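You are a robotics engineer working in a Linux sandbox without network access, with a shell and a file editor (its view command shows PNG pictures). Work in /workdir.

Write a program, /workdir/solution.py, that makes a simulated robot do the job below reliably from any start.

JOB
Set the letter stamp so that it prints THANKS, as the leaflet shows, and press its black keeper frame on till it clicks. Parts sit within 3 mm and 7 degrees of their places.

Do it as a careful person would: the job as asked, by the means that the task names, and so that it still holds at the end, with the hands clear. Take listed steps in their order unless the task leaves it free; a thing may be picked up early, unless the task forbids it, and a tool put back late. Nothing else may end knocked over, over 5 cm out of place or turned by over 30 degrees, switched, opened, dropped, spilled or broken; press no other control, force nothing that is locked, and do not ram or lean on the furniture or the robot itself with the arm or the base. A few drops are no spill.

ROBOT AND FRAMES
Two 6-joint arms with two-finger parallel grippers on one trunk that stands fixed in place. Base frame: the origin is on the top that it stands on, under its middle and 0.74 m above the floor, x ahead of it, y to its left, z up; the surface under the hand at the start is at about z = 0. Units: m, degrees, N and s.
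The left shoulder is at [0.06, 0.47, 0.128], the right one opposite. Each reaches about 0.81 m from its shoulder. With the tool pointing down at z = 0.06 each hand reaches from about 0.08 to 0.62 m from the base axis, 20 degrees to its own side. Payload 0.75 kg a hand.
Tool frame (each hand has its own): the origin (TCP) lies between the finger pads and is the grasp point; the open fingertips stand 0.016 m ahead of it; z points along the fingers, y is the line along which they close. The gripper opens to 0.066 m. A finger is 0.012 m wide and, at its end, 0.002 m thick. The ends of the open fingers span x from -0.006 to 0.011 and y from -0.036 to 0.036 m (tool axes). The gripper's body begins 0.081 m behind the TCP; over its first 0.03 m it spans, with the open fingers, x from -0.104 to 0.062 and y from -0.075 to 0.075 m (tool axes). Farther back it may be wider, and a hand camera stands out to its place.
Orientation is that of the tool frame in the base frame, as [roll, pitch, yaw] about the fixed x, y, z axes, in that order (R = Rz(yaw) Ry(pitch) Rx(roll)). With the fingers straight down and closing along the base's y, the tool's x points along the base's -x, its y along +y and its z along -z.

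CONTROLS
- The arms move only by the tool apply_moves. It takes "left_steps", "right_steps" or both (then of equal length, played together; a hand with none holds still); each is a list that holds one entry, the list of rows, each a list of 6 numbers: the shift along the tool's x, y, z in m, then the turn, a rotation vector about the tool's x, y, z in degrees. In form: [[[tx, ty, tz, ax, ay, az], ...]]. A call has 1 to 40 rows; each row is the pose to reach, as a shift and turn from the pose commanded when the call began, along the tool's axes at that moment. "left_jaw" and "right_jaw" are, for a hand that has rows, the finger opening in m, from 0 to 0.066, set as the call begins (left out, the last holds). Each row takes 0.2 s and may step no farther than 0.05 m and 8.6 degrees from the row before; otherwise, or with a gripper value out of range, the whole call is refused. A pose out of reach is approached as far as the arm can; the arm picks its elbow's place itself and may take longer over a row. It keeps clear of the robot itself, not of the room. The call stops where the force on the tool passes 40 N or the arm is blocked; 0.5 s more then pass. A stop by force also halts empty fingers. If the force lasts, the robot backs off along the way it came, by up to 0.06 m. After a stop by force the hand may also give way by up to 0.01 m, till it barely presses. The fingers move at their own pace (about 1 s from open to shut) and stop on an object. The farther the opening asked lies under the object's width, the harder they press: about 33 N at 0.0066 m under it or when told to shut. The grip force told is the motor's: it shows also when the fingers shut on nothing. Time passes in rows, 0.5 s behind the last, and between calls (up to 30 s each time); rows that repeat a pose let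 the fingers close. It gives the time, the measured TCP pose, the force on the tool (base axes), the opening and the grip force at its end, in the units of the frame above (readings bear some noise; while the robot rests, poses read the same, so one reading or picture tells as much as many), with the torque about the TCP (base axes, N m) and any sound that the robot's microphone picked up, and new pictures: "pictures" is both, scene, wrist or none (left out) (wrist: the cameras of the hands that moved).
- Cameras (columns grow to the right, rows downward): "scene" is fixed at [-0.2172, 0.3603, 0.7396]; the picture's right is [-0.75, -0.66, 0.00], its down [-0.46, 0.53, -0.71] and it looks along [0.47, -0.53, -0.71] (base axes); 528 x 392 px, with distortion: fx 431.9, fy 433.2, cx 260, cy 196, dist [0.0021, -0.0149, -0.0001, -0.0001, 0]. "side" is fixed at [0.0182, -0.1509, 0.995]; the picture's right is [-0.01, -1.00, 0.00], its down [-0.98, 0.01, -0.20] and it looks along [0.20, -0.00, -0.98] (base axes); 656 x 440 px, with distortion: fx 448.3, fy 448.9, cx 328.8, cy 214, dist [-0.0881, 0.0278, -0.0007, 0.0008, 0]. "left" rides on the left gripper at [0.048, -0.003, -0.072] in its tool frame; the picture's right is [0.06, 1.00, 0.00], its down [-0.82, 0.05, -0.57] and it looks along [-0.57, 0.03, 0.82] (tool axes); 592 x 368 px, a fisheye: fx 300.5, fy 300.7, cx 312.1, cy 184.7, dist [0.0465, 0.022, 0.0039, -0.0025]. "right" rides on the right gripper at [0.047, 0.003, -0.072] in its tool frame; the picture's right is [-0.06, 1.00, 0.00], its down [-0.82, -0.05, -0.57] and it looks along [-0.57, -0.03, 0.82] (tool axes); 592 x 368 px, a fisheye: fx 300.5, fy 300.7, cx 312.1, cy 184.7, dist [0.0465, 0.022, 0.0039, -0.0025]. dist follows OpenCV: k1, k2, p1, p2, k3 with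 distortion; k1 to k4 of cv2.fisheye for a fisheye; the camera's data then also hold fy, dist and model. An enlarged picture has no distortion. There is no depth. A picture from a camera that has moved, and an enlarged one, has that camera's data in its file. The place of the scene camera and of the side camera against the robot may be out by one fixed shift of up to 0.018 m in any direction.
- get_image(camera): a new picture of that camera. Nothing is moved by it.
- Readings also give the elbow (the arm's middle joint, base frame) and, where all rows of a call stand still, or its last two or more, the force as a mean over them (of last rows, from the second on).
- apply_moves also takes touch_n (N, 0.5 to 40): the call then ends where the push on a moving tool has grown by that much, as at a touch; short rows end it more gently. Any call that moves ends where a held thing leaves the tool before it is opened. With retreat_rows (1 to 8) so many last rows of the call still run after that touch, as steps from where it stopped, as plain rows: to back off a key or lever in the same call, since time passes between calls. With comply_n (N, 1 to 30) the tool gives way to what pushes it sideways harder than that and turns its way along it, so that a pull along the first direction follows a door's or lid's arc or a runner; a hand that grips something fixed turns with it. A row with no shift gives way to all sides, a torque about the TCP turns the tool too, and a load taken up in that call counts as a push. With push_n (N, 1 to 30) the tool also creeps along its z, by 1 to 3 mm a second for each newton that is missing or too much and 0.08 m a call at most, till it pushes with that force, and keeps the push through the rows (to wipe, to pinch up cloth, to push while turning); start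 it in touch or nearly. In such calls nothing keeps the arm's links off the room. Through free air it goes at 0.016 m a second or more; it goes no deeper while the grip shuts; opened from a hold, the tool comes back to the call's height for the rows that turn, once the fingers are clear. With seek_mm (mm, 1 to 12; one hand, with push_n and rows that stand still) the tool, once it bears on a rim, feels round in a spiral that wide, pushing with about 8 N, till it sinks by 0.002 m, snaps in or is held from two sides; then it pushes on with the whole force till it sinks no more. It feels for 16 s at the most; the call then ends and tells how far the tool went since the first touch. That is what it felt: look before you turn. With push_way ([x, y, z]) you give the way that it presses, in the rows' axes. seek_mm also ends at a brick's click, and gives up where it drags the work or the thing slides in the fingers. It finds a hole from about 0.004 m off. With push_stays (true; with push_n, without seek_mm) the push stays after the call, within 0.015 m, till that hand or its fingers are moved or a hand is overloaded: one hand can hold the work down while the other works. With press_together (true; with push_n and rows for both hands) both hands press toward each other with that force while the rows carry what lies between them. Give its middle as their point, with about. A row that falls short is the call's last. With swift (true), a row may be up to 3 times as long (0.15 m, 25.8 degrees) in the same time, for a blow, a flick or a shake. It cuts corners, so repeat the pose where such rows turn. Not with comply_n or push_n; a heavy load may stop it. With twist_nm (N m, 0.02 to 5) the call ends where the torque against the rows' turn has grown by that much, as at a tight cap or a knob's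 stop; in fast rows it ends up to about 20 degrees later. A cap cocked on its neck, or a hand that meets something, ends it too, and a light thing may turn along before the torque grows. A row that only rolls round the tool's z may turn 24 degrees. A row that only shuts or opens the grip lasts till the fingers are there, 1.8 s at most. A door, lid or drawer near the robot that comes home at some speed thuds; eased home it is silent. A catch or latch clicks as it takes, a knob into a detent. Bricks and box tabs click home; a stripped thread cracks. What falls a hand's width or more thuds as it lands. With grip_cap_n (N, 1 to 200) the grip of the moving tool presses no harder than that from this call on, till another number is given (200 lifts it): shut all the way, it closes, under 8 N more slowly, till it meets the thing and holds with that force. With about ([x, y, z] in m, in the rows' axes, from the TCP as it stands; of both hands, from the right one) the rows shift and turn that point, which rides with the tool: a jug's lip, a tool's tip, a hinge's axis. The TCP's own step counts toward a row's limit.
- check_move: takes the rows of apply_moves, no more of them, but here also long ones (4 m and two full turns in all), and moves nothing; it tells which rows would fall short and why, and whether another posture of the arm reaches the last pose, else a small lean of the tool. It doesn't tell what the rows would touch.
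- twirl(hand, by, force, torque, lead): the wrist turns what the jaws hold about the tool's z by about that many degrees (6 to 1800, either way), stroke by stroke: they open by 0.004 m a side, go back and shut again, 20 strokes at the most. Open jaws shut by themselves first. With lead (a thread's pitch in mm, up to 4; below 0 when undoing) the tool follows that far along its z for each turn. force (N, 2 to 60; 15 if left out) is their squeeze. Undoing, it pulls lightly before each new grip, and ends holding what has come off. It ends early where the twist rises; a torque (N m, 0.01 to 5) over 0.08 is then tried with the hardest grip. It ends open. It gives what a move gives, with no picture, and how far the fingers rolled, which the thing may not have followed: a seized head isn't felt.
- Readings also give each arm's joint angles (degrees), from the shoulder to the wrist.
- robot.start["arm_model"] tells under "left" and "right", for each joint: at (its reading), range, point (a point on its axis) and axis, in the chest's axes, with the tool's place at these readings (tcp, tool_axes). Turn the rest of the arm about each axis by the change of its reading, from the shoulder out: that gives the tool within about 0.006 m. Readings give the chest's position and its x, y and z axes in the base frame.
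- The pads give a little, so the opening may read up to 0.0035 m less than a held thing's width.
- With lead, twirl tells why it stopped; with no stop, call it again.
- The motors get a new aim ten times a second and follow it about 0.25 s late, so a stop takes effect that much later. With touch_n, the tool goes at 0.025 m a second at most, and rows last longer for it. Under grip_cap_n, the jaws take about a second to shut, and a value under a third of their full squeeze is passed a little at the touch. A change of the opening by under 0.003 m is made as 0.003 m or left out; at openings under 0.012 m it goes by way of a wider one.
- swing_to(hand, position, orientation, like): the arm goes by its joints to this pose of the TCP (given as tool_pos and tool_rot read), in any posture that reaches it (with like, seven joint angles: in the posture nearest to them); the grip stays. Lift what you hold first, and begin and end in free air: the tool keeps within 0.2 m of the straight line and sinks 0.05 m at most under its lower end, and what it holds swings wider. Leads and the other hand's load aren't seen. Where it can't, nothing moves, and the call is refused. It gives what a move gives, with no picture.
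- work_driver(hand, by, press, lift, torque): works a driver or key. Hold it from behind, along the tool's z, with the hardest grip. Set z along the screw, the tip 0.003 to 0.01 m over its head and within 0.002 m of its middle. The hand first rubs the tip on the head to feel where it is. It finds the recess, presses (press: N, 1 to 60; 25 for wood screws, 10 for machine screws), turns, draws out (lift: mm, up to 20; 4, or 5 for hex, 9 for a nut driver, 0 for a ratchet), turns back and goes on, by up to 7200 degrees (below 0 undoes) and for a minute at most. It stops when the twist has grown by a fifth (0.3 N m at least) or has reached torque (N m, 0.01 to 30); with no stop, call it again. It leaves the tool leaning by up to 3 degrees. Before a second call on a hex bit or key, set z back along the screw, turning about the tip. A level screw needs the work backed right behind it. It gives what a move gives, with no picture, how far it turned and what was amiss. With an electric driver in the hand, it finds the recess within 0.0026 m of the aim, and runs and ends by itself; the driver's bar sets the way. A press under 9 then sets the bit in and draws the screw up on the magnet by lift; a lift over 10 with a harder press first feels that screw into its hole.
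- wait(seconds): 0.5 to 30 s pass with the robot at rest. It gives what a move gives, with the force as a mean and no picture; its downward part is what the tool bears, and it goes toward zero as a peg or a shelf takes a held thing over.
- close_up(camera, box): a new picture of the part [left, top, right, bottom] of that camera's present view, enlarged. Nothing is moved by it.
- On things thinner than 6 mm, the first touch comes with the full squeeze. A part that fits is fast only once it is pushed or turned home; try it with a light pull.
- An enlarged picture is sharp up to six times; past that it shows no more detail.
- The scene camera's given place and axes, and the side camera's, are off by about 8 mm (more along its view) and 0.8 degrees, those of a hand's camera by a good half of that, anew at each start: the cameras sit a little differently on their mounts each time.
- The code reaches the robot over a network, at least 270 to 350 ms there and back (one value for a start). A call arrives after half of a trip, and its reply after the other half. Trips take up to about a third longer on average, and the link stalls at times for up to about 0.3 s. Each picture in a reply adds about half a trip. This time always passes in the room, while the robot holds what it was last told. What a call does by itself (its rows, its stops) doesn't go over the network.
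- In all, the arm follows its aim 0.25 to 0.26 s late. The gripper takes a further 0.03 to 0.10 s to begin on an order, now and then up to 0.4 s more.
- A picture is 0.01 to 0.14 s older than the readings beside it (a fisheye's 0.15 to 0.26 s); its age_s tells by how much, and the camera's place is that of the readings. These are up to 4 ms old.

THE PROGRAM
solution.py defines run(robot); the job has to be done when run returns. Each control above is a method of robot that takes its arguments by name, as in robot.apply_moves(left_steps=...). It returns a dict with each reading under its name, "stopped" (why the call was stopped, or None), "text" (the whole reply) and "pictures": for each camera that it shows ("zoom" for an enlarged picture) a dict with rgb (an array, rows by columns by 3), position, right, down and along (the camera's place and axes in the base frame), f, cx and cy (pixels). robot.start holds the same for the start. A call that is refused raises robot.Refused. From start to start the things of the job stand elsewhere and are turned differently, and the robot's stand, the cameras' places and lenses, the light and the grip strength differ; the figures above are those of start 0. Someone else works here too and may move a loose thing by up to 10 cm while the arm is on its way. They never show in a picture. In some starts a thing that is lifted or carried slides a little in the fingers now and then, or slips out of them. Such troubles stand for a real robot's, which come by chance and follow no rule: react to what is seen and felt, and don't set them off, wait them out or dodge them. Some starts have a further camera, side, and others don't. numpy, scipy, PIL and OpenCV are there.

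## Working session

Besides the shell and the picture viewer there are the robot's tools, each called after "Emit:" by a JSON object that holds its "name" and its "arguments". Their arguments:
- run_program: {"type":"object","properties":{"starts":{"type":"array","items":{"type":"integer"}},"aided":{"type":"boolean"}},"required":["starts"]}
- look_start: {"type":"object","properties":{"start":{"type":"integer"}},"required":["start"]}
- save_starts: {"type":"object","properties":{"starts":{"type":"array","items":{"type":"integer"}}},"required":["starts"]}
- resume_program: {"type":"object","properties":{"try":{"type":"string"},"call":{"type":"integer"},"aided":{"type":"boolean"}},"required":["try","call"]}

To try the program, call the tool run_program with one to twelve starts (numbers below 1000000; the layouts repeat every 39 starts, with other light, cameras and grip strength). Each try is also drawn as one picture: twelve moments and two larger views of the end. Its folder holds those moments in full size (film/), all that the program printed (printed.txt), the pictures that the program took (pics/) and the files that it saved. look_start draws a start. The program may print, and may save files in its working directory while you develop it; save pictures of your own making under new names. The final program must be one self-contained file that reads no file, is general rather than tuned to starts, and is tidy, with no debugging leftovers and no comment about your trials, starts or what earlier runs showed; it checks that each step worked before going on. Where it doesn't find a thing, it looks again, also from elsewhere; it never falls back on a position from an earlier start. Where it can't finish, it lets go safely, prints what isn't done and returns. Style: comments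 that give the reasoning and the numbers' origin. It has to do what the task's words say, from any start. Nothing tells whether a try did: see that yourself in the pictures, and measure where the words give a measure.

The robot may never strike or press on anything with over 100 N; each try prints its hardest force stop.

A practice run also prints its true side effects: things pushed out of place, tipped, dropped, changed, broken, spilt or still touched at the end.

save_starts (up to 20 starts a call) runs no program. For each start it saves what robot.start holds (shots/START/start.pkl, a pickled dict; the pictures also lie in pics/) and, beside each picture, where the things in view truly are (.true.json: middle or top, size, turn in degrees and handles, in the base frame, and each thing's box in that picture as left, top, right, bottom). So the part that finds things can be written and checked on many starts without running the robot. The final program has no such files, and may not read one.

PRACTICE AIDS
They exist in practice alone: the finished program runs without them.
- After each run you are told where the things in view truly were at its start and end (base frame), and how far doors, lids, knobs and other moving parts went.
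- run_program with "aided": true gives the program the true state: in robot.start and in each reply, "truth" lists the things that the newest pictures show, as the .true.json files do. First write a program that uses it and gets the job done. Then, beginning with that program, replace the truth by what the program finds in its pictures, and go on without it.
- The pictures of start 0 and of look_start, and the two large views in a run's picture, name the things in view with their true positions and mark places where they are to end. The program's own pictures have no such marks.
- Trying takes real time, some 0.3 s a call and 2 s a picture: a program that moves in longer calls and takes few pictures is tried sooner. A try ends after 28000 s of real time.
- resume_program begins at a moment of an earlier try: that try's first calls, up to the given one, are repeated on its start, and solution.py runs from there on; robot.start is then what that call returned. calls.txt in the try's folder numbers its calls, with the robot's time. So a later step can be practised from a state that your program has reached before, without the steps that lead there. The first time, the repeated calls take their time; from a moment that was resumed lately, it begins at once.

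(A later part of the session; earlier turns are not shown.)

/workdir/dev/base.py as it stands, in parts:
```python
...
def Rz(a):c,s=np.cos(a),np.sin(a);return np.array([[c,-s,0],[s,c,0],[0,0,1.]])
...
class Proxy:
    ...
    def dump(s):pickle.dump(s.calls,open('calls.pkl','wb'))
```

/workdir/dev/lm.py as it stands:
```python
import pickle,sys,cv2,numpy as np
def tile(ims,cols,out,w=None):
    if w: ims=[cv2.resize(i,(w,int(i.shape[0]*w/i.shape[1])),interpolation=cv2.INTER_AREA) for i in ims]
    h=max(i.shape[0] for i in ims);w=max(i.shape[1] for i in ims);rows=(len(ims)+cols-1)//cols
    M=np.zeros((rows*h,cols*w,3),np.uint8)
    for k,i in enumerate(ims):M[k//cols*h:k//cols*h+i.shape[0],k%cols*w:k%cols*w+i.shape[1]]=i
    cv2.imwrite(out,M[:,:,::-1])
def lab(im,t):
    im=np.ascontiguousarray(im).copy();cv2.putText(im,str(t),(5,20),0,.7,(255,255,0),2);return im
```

View /workdir/dev/m1.png

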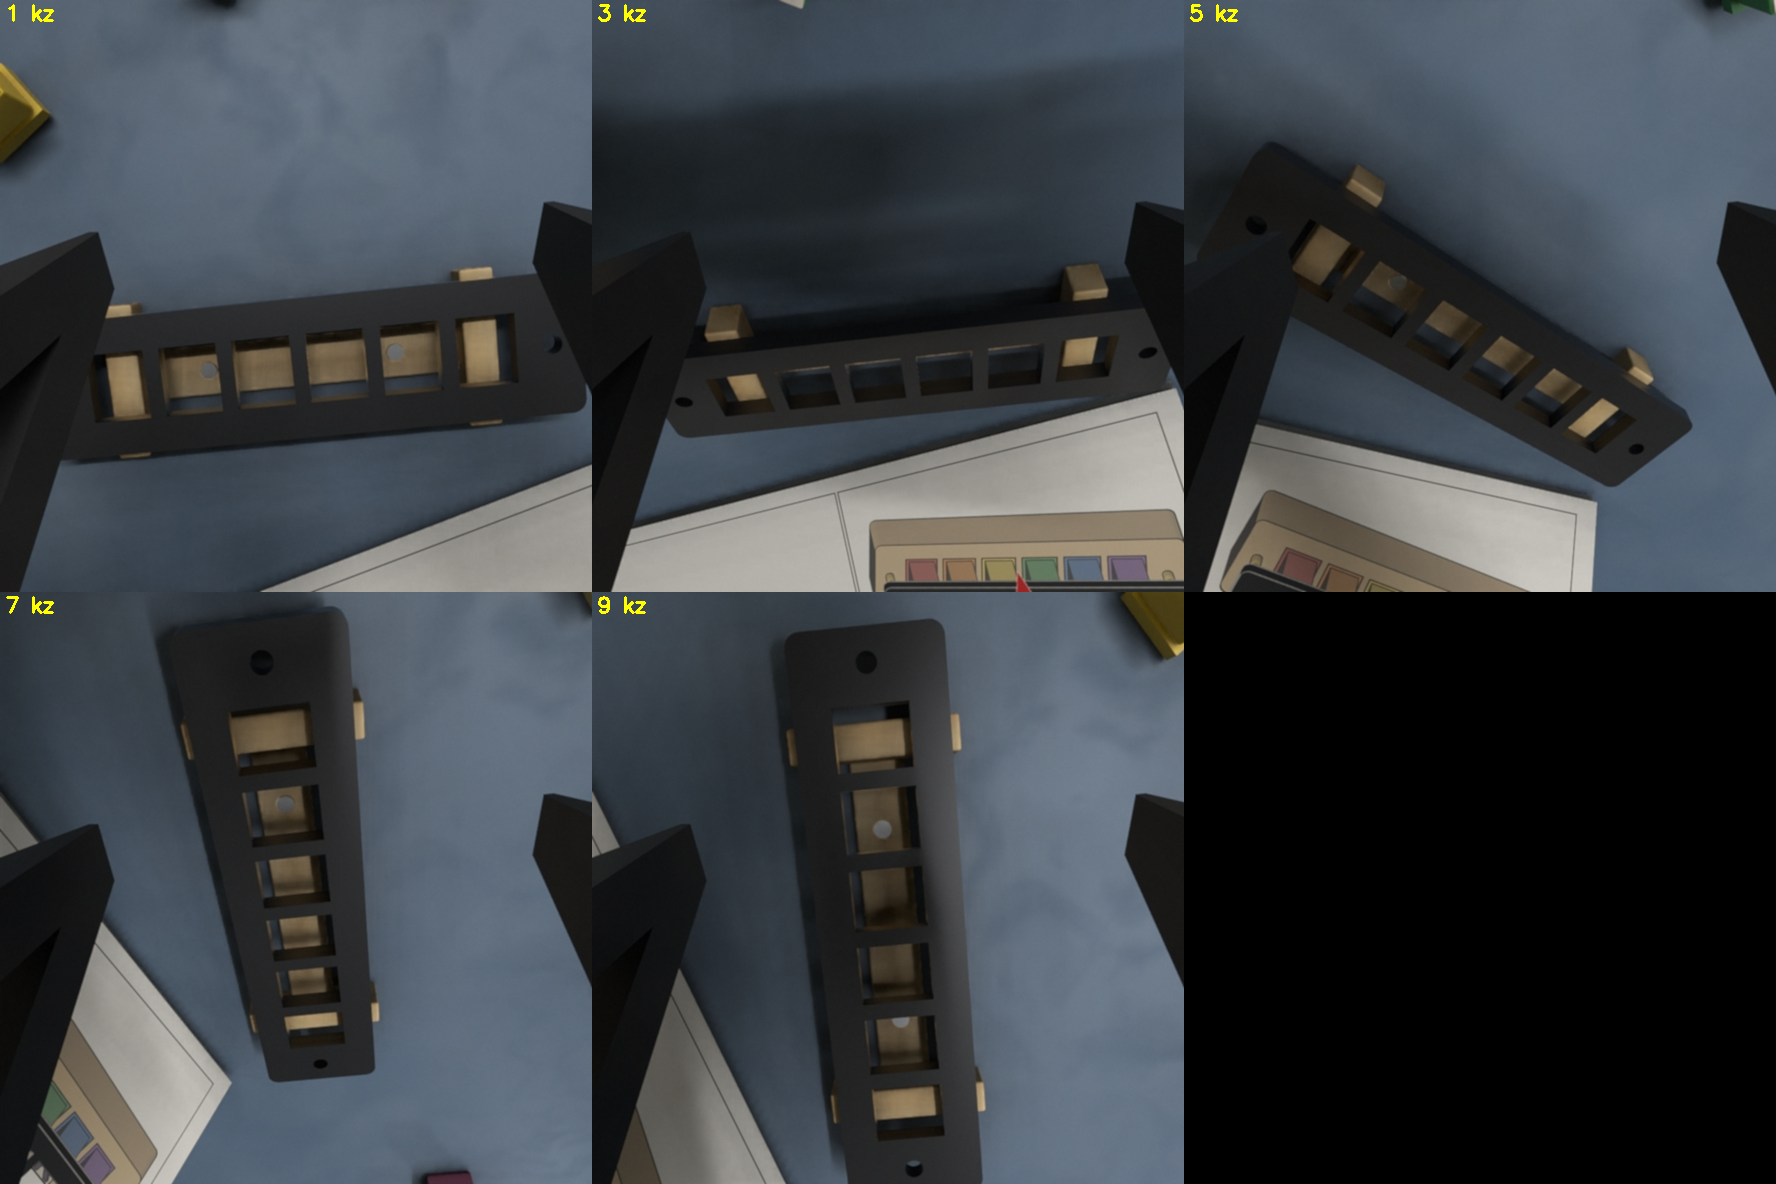

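View /workdir/dev/m2.png

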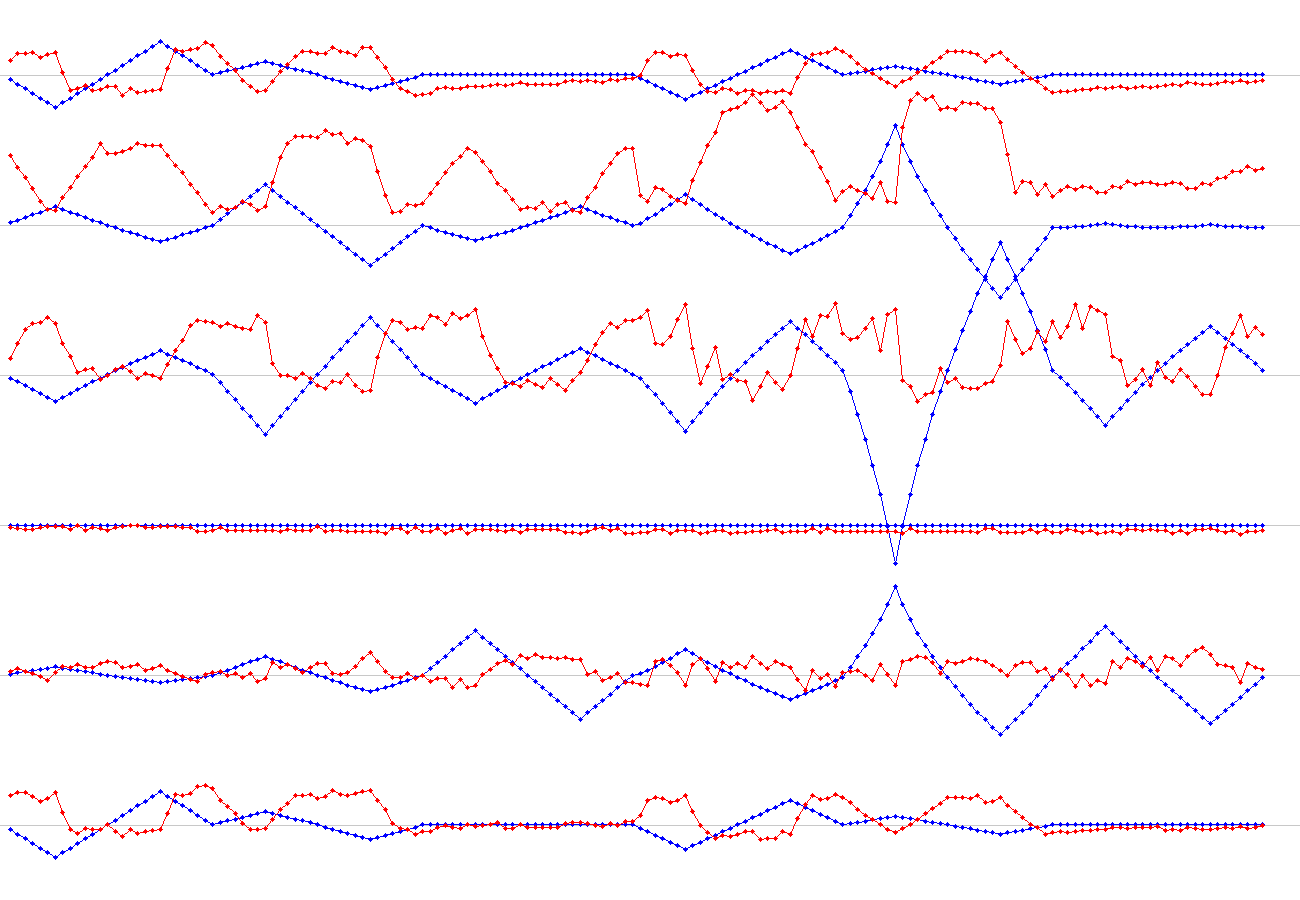

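```bash
cd /workdir/dev; cat > meas.py <<'E'
from base import *
from lm import *
from scipy.optimize import least_squares
from scipy.ndimage import map_coordinates
def H(R,p):T=np.eye(4);T[:3,:3]=R;T[:3,3]=p;return T
def camT(pic):
    R=np.array([pic['right'],pic['down'],pic['along']]).T;U,_,V=np.linalg.svd(R);return H(U@V,pic['position'])
def proj(pic,c):
    if pic.get('model')=='fisheye':
        r=np.hypot(c[...,0],c[...,1]);t=np.arctan2(r,c[...,2]);k=pic['dist'];s=t*(1+k[0]*t**2+k[1]*t**4+k[2]*t**6+k[3]*t**8)/r
    else: s=1/c[...,2]
    return np.stack([pic['cx']+pic['f']*s*c[...,0],pic['cy']+pic.get('fy',pic['f'])*s*c[...,1]],-1)
def ap(T,P):return P@T[:3,:3].T+T[:3,3]
def dT(x):return H(Rot.from_rotvec(x[3:6]).as_matrix(),x[:3])
def rect(x,y,w,h,z,cut=.001,n=8):
    t=np.linspace(-1,1,n);P=[];D=[];N=[]
    for s in(-1,1):
        P+=[np.c_[x+t*(w/2-cut),np.full(n,y+s*h/2),np.full(n,z)],np.c_[np.full(n,x+s*w/2),y+t*(h/2-cut),np.full(n,z)]]
        D+=[[1,0,0]]*n+[[0,1,0]]*n;N+=[[0,s,0]]*n+[[s,0,0]]*n
    return np.vstack(P),np.array(D,float),np.array(N,float)
def search(pic,img,T,P,D,rng):
    u=proj(pic,ap(T,P));t=proj(pic,ap(T,P+D*1e-4))-u;t/=np.linalg.norm(t,axis=1)[:,None];n=t[:,::-1]*[1,-1]
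    s=np.arange(-rng-1,rng+1.01,.5)
    X=u[:,None,None]+s[None,:,None,None]*n[:,None,None]+np.arange(-3,4)[None,None,:,None]*t[:,None,None]
    pr=np.stack([map_coordinates(img[...,c],[X[...,1],X[...,0]],order=1,cval=np.nan).mean(2) for c in range(3)],-1)
    g=np.linalg.norm(pr[:,2:]-pr[:,:-2],axis=2);s=s[1:-1];ok=np.isfinite(g).all(1);g=np.nan_to_num(g)
    k=np.clip((g*np.exp(-.5*(s/rng)**2)).argmax(1),1,len(s)-2);i=np.arange(len(k));a,b,c=g[i,k-1],g[i,k],g[i,k+1]
    ok&=(b>=a)&(b>=c)&(b>1.5)
    off=s[k]+.5*np.clip(.5*(a-c)/(a-2*b+c-1e-9),-1,1)
    return u+n*off[:,None],n,ok
def fit(pics,Ts,model,par,free,ranges,fs=.7):
    imgs=[cv2.GaussianBlur(p['rgb'].astype(np.float32),(0,0),.8) for p in pics];par=dict(par)
    for it,rng in enumerate(ranges):
        fr=free if rng<=6 else []
        obs=[]
        for p,im,T in zip(pics,imgs,Ts):
            P,D,vis=model(par,np.linalg.inv(T)[:3,3]);q,n,ok=search(p,im,T,P,D,rng);obs.append((q,n,ok&vis))
        def res(x):
            pp=dict(par);pp.update({k:par[k]+x[i]*1e3 for i,k in enumerate(fr)});P=model(pp,np.zeros(3))[0];r=[]
            for j,(p,T,(q,n,ok)) in enumerate(zip(pics,Ts,obs)):
                r.append(((proj(p,ap(T@dT(x[len(fr)+6*j:][:6]),P[ok]))-q[ok])*n[ok]).sum(1))
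                r.append(x[len(fr)+6*j:][3:6]*(100 if rng>6 else 3))
            return np.concatenate(r)
        s=least_squares(res,np.zeros(len(fr)+6*len(pics)),loss='cauchy',f_scale=max(fs,rng/4),x_scale='jac',max_nfev=12)
        par.update({k:par[k]+s.x[i]*1e3 for i,k in enumerate(fr)});Ts=[T@dT(s.x[len(fr)+6*j:][:6]) for j,T in enumerate(Ts)]
    print('med res',np.median(abs(s.fun)),{k:round(float(v),2) for k,v in par.items()})
    return Ts,par
def draw(p,T,model,par):
    im=p['rgb'].copy();P,D,vis=model(par,np.linalg.inv(T)[:3,3])
    for u in proj(p,ap(T,P[vis])):cv2.circle(im,(int(u[0]*8),int(u[1]*8)),10,(0,255,0),-1,cv2.LINE_AA,3)
    return im
def cat(parts):
    P,D,N=[np.vstack([p[i] for p in parts]) for i in range(3)];return P,D,N
def circ(x,y,d,z,n=16):
    a=np.arange(n)*2*np.pi/n;N=np.c_[np.cos(a),np.sin(a),0*a];return N*d/2+[x,y,z],np.c_[-np.sin(a),np.cos(a),0*a],N
def coarse(pic,T,model,par,span=.012):
    # brute shift search on gradient magnitude
    g=cv2.GaussianBlur(pic['rgb'].astype(np.float32),(0,0),2.5);gx=cv2.Sobel(g,5,1,0);gy=cv2.Sobel(g,5,0,1)
    best=(-1,)
    P,D,vis=model(par,np.linalg.inv(T)[:3,3]);P=P[vis];D=D[vis]
    for dz in (-.008,-.004,0,.004,.008):
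      for a in np.radians(np.arange(-8,8.1,2)):
        T0=T@H(Rz(a),[0,0,dz]);u=proj(pic,ap(T0,P));t=proj(pic,ap(T0,P+D*1e-4))-u;t/=np.linalg.norm(t,axis=1)[:,None]
        for dx in np.arange(-span,span,.001):
          for dy in np.arange(-span,span,.001):
            T1=T0@H(np.eye(3),[dx,dy,0]);u=proj(pic,ap(T1,P)).round().astype(int);ok=(u>=0).all(1)&(u[:,0]<g.shape[1])&(u[:,1]<g.shape[0]);u=u[ok]
            s=np.sqrt(np.linalg.norm(gx[u[:,1],u[:,0]]*t[ok,1:]-gy[u[:,1],u[:,0]]*t[ok,:1],axis=1)).sum()
            if s>best[0]:best=(s,T1)
    return best[1]
E
cat > m_mount.py <<'E'
from meas import *
L=pickle.load(open('../runs/005_start4/log.pkl','rb'))
L=[l for l in L if l['tag'].startswith('mount') and l['tag'][-1]=='z']
def model(p,c):
    p={k:v*1e-3 for k,v in p.items()}
    parts=[rect(0,0,.166,.042,p['h'],.006,24)]+[rect(p['ox']+(i-2.5)*p['pitch'],p['oy'],p['w'],p['l'],p['h']) for i in range(6)]
    P,D,N=cat(parts);vis=np.ones(len(P),bool)
    b=rect(0,0,.166,.042,p['h']-p['t'],.006,24);v2=((c-b[0])*b[2]).sum(1)>.03
    f=cat([rect(p['ox']+(i-2.5)*p['pitch'],p['oy'],p['w'],p['l'],p['h']-p['d'],.004,4) for i in range(6)]);v3=((c-f[0])*f[2]).sum(1)<-.03
    pin=cat([circ(p['p1'],0,p['d1'],p['h']+p['ph']),circ(-p['p2'],0,p['d2'],p['h']+p['ph'])])
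    return np.vstack([P,b[0],f[0],pin[0]]),np.vstack([D,b[1],f[1],pin[1]]),np.r_[vis,v2,v3,np.ones(32,bool)]
par=dict(h=24,t=22,ox=0,oy=0,pitch=22,w=19,l=23,d=8,p1=74,p2=74,d1=3,d2=3,ph=7)
W=H(Rz(np.radians(-89)),[.174,-.173,0]);pics=[l['pic'] for l in L]
Ts=[coarse(p,np.linalg.inv(camT(p))@W,model,par) for p in pics]
Ts,par=fit(pics,Ts,model,par,[k for k in par if k!='h'],[10,8,6,6,6,6,4,4,3,2,2])
tile([draw(p,T,model,par) for p,T in zip(pics,Ts)],2,'m1.png')
for p,T in zip(pics,Ts):
    C=W@np.linalg.inv(T);C0=camT(p);print(((C-C0)[:3,3]*1e3).round(1),Rot.from_matrix(C[:3,:3]@C0[:3,:3].T).as_rotvec(degrees=True).round(1))
E
time python3 m_mount.py
```

```text
med res 0.05681176562557802 {'h': 24.0, 't': 25.08, 'ox': 0.02, 'oy': 0.0, 'pitch': 21.97, 'w': 18.54, 'l': 22.47, 'd': 8.89, 'p1': 73.93, 'p2': 73.92, 'd1': 2.71, 'd2': 2.57, 'ph': 5.95}
[ 5.4 -8.   3.1] [3.6 1.5 6. ]
[ 3.  -8.8  1.7] [-0.9  1.   6.7]
[ 7.6 -6.4  2.1] [-0.1  1.4  6.7]
[ 8.8 -0.8  1.4] [-0.3  2.1  6.6]
real	0m12.723s
user	0m16.850s
sys	0m0.120s
```

View /workdir/dev/m1.png

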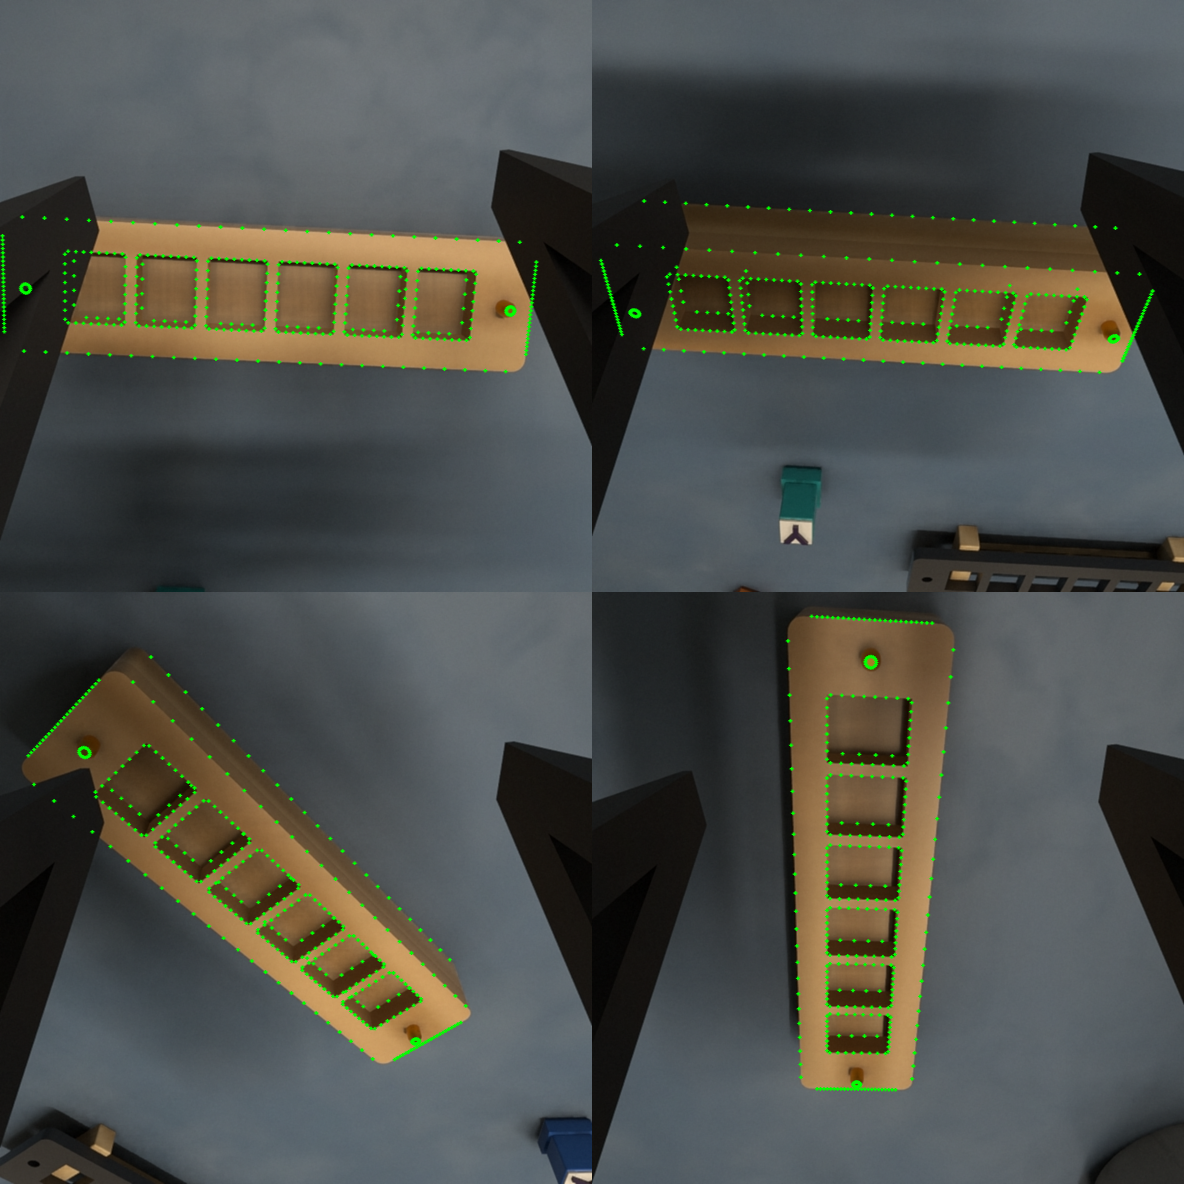

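```bash
cd /workdir/dev; cat > m_block.py <<'E'
from meas import *
L=pickle.load(open('../runs/006_start4/log.pkl','rb'))
tr={'orange':(.428,-.233,-34),'teal':(.303,-.2,-90),'blue':(.169,.033,51)}
L=[l for l in L if l['tag'][:-2] in tr and l['tag'][-1]=='z' and l['tag']!='blue3z']
def vert(w,l,z0,z1,c,r=0,n=6):
    P=[];vis=[]
    for sx in(-1,1):
        for sy in(-1,1):
            P.append(np.c_[np.full(n,sx*(w/2-r*.3)),np.full(n,sy*(l/2-r*.3)),np.linspace(z0,z1,n)]);a=(c[0]*sx-w/2>0);b=(c[1]*sy-l/2>0);vis+=[a!=b]*n
    return np.vstack(P),np.tile([0,0,1.],(4*n,1)),np.array(vis)
def model(p,c):
    p={k:v*1e-3 for k,v in p.items()};out=[]
    def r(w,l,z,mode):
        P,D,N=rect(0,0,w,l,z,.002,10);d=c-P;f=(d*N).sum(1)/np.linalg.norm(d,axis=1)
        out.append((P,D,{'front':f>.15,'all':(f<-.02)|(f>.3),'back':f<-.02}[mode]))
    r(.018,.022,0,'front');r(.018,.022,p['fh'],'front');r(p['pw'],p['pl'],p['pz'],'all');r(p['pw'],p['pl'],p['bz'],'front');r(p['bw'],p['bl'],p['fh'],'front')
    out.append(vert(.018,.022,.001,p['fh']-.001,c));out.append(vert(p['bw'],p['bl'],.016,.025,c,.001,10))
    return [np.concatenate([o[i] for o in out]) for i in range(3)]
par=dict(fh=6.5,pw=15,pl=19,pz=28,bz=27,bw=16,bl=20)
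pics=[l['pic'] for l in L];Ws=[H(Rz(np.radians(tr[l['tag'][:-2]][2])),[*tr[l['tag'][:-2]][:2],0]) for l in L]
def corr(l):
    C=camT(l['pic']);Tt=H(l['R'],l['p']);return Tt@H(Rz(np.radians(-6.5)),[0,0,0])@np.linalg.inv(Tt)@C
Ts=[coarse(l['pic'],np.linalg.inv(corr(l))@W,model,par,.011) for l,W in zip(L,Ws)]
pickle.dump(Ts,open('/tmp/Ts.pkl','wb'))
Ts,par=fit(pics,Ts,model,par,list(par),[10,8,8,6,6,6,6,4,4,3,3,2,2])
pickle.dump((pics,Ts,par),open('/tmp/blk.pkl','wb'))
tile([draw(p,T,model,par)[90:450,110:450] for p,T in zip(pics,Ts)],4,'m1.png')
for p,T,W in zip(pics,Ts,Ws):
    C=W@np.linalg.inv(T);C0=camT(p);print(((C-C0)[:3,3]*1e3).round(1),Rot.from_matrix(C[:3,:3]@C0[:3,:3].T).as_rotvec(degrees=True).round(1))
E
time python3 m_block.py
```

```text
med res 0.13260841618733546 {'fh': 6.87, 'pw': 13.93, 'pl': 17.81, 'pz': 26.37, 'bz': 26.36, 'bw': 15.35, 'bl': 18.88}
[-0.3 -3.9 -6.9] [-1.5 -0.3  5.6]
[ 3.2 -8.1  2.5] [-1.2  1.1  5.9]
[ 7.5 -4.3  2.3] [-0.9 -0.4  5.8]
[ 2.8 -6.3  5.4] [3.6 1.2 5.1]
[ 8.5 -7.8  4. ] [0.3 3.5 6.4]
[ 7.6 -6.9  2.1] [-1.2  0.4  6.4]
[ 8.5 -4.  -7. ] [ 3.5 -1.9  6.2]
[   726403.7 -28368547.8    775231.2] [-1.7  7.3  5.8]
[  3.7 -10.9   2.6] [1.3 2.6 7.2]
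[  5.4 -10.3   1. ] [-2.3  1.3  7. ]
[18.9 -2.4 -2.3] [-2.5  0.6  7.9]
real	0m23.546s
user	0m33.572s
sys	0m0.160s
```

View /workdir/dev/m1.png

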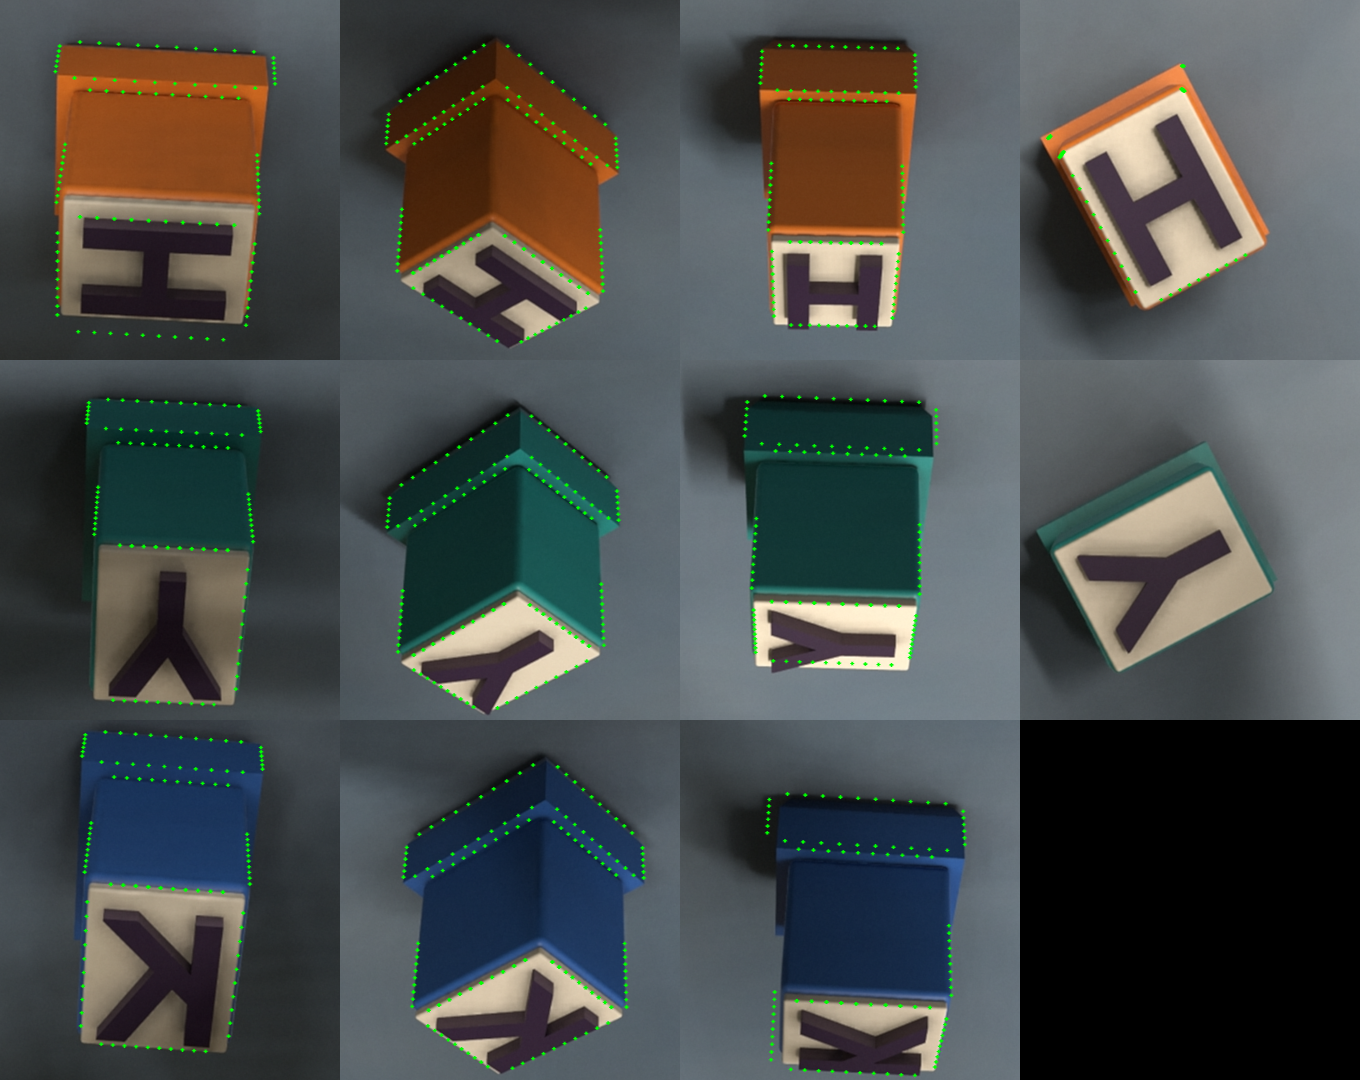

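```bash
cd /workdir/dev; python3 - <<'E'
s=open('m_block.py').read()
s=s.replace("par=dict(fh=6.5,pw=15,pl=19,pz=28,bz=27,bw=16,bl=20)","par=dict(fh=8.5,pw=14.2,pl=18.2,pz=28.3,bz=27.3,bw=15,bl=19)")
s=s.replace("Tt@H(Rz(np.radians(-6.5)),[0,0,0])@np.linalg.inv(Tt)@C","H(np.eye(3),[0,0,.002])@Tt@H(Rz(np.radians(-6.5)),[0,0,0])@np.linalg.inv(Tt)@C").replace("[10,8,8,6,6,6,6,4,4,3,3,2,2]","[6.5,6.5,4,4,4,4,3,3,2,2]").replace("l['tag']!='blue3z'","l['tag'][-2] in '012'")
open('m_block.py','w').write(s)
s=open('meas.py').read()
s=s.replace("for dz in (-.008,-.004,0,.004,.008)","for dz in (-.002,0,.002)").replace("np.arange(-span,span,.001)","np.arange(-span,span,.0006)").replace("np.arange(-8,8.1,2)","np.arange(-2,2.1,2)")
open('meas.py','w').write(s)
E
time python3 m_block.py
```

```text
med res 0.12264479984832782 {'fh': 8.32, 'pw': 13.96, 'pl': 17.92, 'pz': 27.74, 'bz': 26.9, 'bw': 15.12, 'bl': 18.97}
[-5.1 -5.1 -2.2] [-0.3 -1.1  6.3]
[ 3.1 -7.8  3.1] [-1.3  0.8  5.9]
[ 7.1 -4.2  3.3] [-0.9 -0.6  5.7]
[ 3.4 -9.2  3.4] [0.6 1.4 6.8]
[ 7.1 -6.8  2.8] [-1.2  0.1  6.4]
[ 9.8 -0.9  2.7] [ 0.4 -1.1  6.5]
[-0.5 -8.1  1.8] [-0.1  0.9  7.4]
[ 5.1 -9.8  1.8] [-2.4  1.1  6.9]
[ 12.8 -14.3   1.6] [-1.1 -0.7  8.4]
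real	0m11.465s
user	0m16.285s
sys	0m0.080s
```

View /workdir/dev/m1.png

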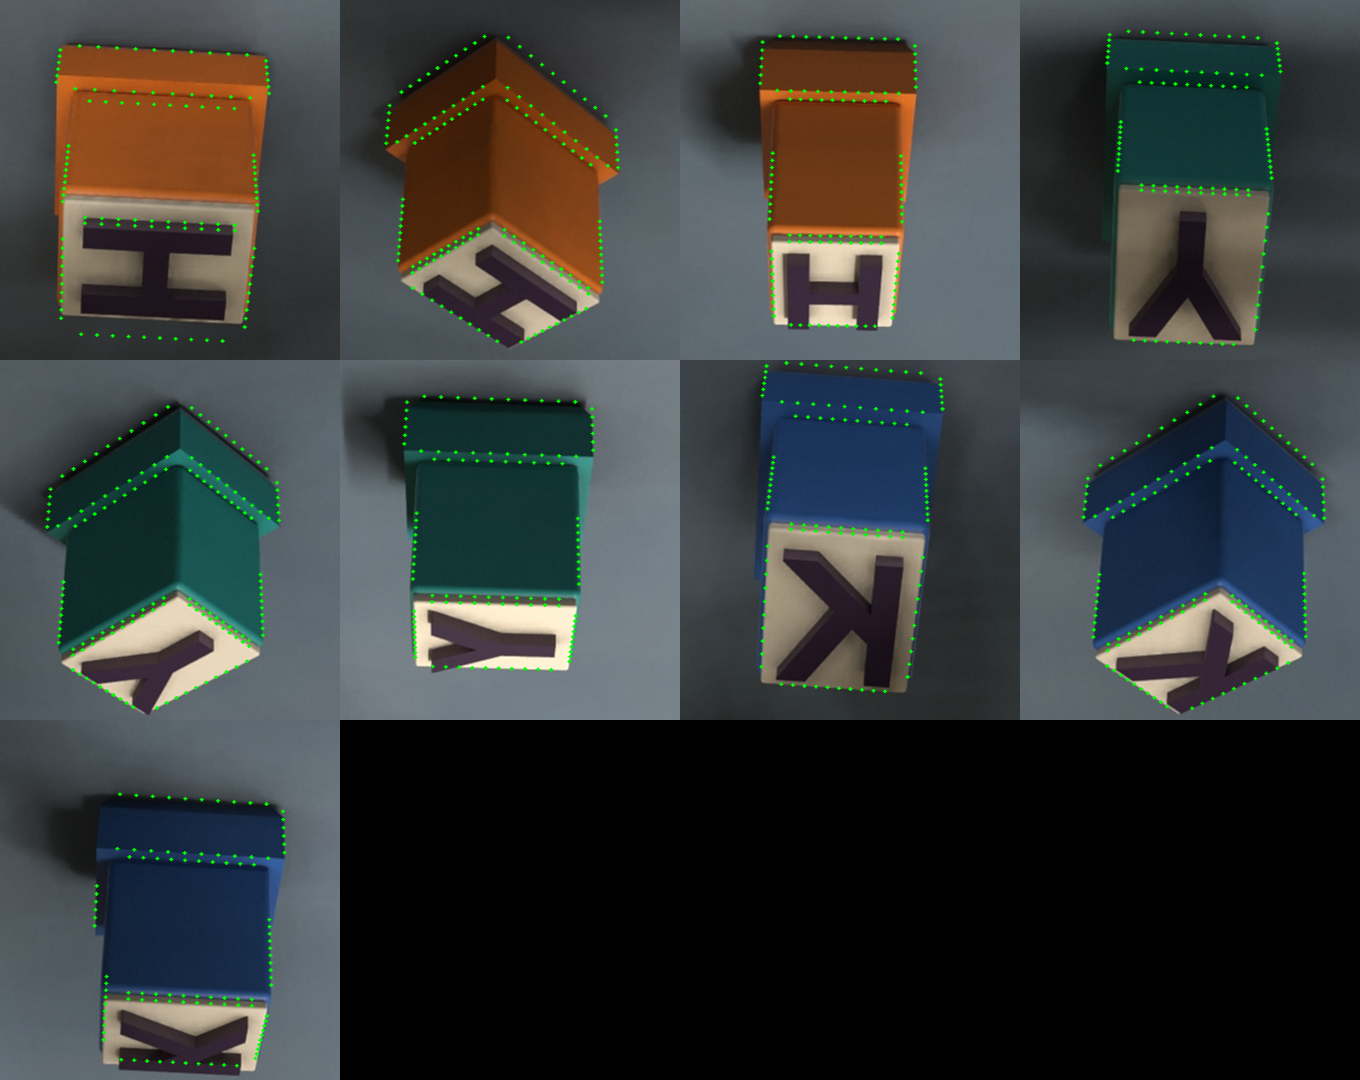

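```bash
cd /workdir/dev; python3 - <<'E'
from meas import *
pics,Ts,par=pickle.load(open('/tmp/blk.pkl','rb'))
ims=[]
for i in (1,2,4,5):
    im=pics[i]['rgb'][110:290,140:420];im=(255*np.clip(im/160,0,1)**.6).astype(np.uint8);ims.append(cv2.resize(im,None,fx=2.5,fy=2.5,interpolation=cv2.INTER_CUBIC))
tile(ims,2,'m1.png')
E
```

```text
(no output)
```

View /workdir/dev/m1.png

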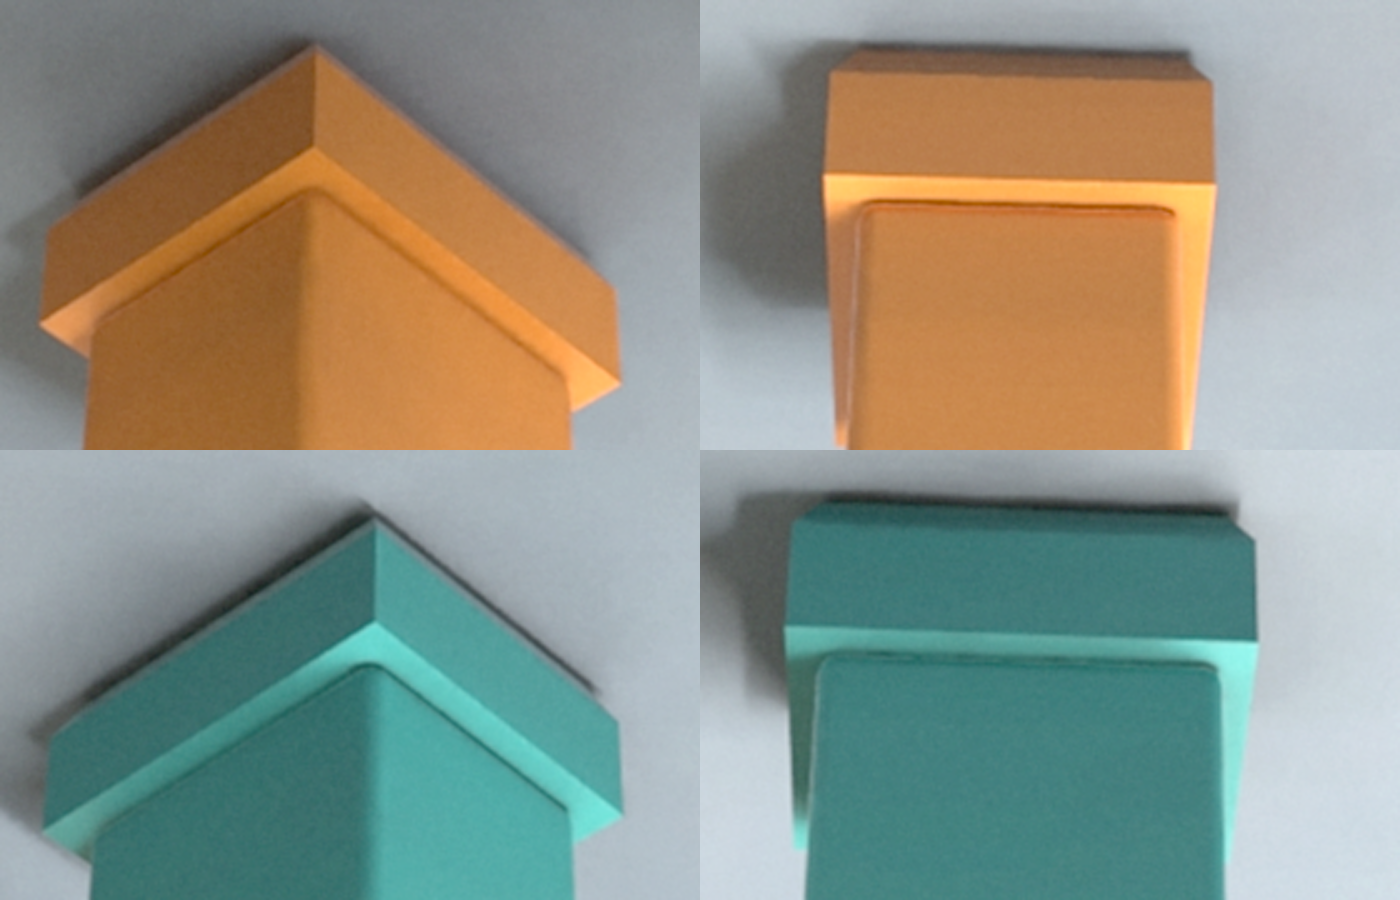

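```bash
cd /workdir/dev; cat > m_block2.py <<'E'
from meas import *
exec(open('m_block.py').read().split('def vert')[1].split('def model')[0].join(['def vert','']))
pics,Ts,par=pickle.load(open('/tmp/blk.pkl','rb'))
sel=[1,2,3,4,5,6,7];pics=[pics[i] for i in sel];Ts=[Ts[i]@H(np.eye(3),[0,0,-.0007]) for i in sel]
def model(p,c):
    p={k:v*1e-3 for k,v in p.items()};out=[]
    def r(w,l,z,lo,hi,lo2=9):
        P,D,N=rect(0,0,w,l,z,.002,10);d=c-P;f=(d*N).sum(1)/np.linalg.norm(d,axis=1)
        out.append((P,D,((f>lo)&(f<hi))|(f>lo2)))
    r(.018,.022,p['cz'],.15,1);r(.018,.022,.009,.15,1);r(p['pw'],p['pl'],p['pz'],-1,-.02,.45);r(p['pw'],p['pl'],p['bz'],.3,1);r(.018-2*p['ci'],.022-2*p['ci'],0,.75,1)
    out.append(vert(.018,.022,.004,.008,c));out.append(vert(p['bw'],p['bl'],.016,.025,c,.001,10))
    return [np.concatenate([o[i] for o in out]) for i in range(3)]
par=dict(cz=3,ci=1.5,pw=14,pl=18,pz=28.5,bz=27.6,bw=15,bl=19)
Ts,par=fit(pics,Ts,model,par,list(par),[3,3,3,2,2,2,2])
ims=[draw(p,T,model,par)[90:450,110:450] for p,T in zip(pics,Ts)]
# keeper
L=pickle.load(open('../runs/007_start6/log.pkl','rb'));L=[l for l in L if l['tag']=='kz']
def km(p,c):
    p={k:v*1e-3 for k,v in p.items()}
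    P,D,N=cat([rect(0,0,.166,.042,.006,.006,24)]+[rect((i-2.5)*p['pitch'],0,p['w'],p['l'],.006) for i in range(6)]+[circ(s*p['px'],0,p['pd'],.006) for s in(-1,1)])
    f=cat([rect((i-2.5)*p['pitch'],0,p['w2'],p['l2'],p['z2'],.004,6) for i in range(6)]);v3=((c-f[0])*f[2]).sum(1)<-.02
    return np.vstack([P,f[0]]),np.vstack([D,f[1]]),np.r_[np.ones(len(P),bool),v3]
kp=dict(pitch=22,w=16.5,l=20.5,px=74,pd=5,w2=16.5,l2=20.5,z2=0)
W=H(Rz(np.radians(-90)),[.36,-.06,.012]);kpics=[l['pic'] for l in L]
def corr(l):
    C=camT(l['pic']);Tt=H(l['R'],l['p']);return Tt@H(Rz(np.radians(5)),[0,0,0])@np.linalg.inv(Tt)@C
Ks=[coarse(l['pic'],np.linalg.inv(corr(l))@W,km,kp,.012) for l in L]
Ks,kp=fit(kpics,Ks,km,kp,list(kp),[8,7,6,4,4,3,2,2])
for p,T in zip(kpics,Ks):
    C=W@np.linalg.inv(T);C0=camT(p);print(((C-C0)[:3,3]*1e3).round(1),Rot.from_matrix(C[:3,:3]@C0[:3,:3].T).as_rotvec(degrees=True).round(1))
br=lambda p:dict(p,rgb=(255*np.clip(p['rgb']/160,0,1)**.6).astype(np.uint8))
tile([cv2.resize(i,(444,444)) for i in ims[:4]+[draw(br(p),T,km,kp) for p,T in zip(kpics,Ks)][1:]],4,'m1.png')
E
time python3 m_block2.py
```

```text
med res 0.10423857790240595 {'cz': 2.68, 'ci': 1.65, 'pw': 13.97, 'pl': 17.96, 'pz': 28.42, 'bz': 27.59, 'bw': 14.88, 'bl': 19.14}
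med res 0.13739862473687459 {'pitch': 22.01, 'w': 17.2, 'l': 20.75, 'px': 74.02, 'pd': 5.4, 'w2': 18.73, 'l2': 22.75, 'z2': -1.22}
[11.3 -0.7 -1.1] [ 1.3  4.8 -3.1]
[-3.3  0.7  9.5] [ 1.8  3.9 -4.2]
[-1.7  1.8 -6.1] [ 2.7  0.4 -3.6]
[-1.8  2.  -7.2] [ 3.2  0.4 -3.5]
[-1.1 20.  -1.5] [-2.9 -0.5 -2. ]
real	0m11.999s
user	0m17.378s
sys	0m0.171s
```

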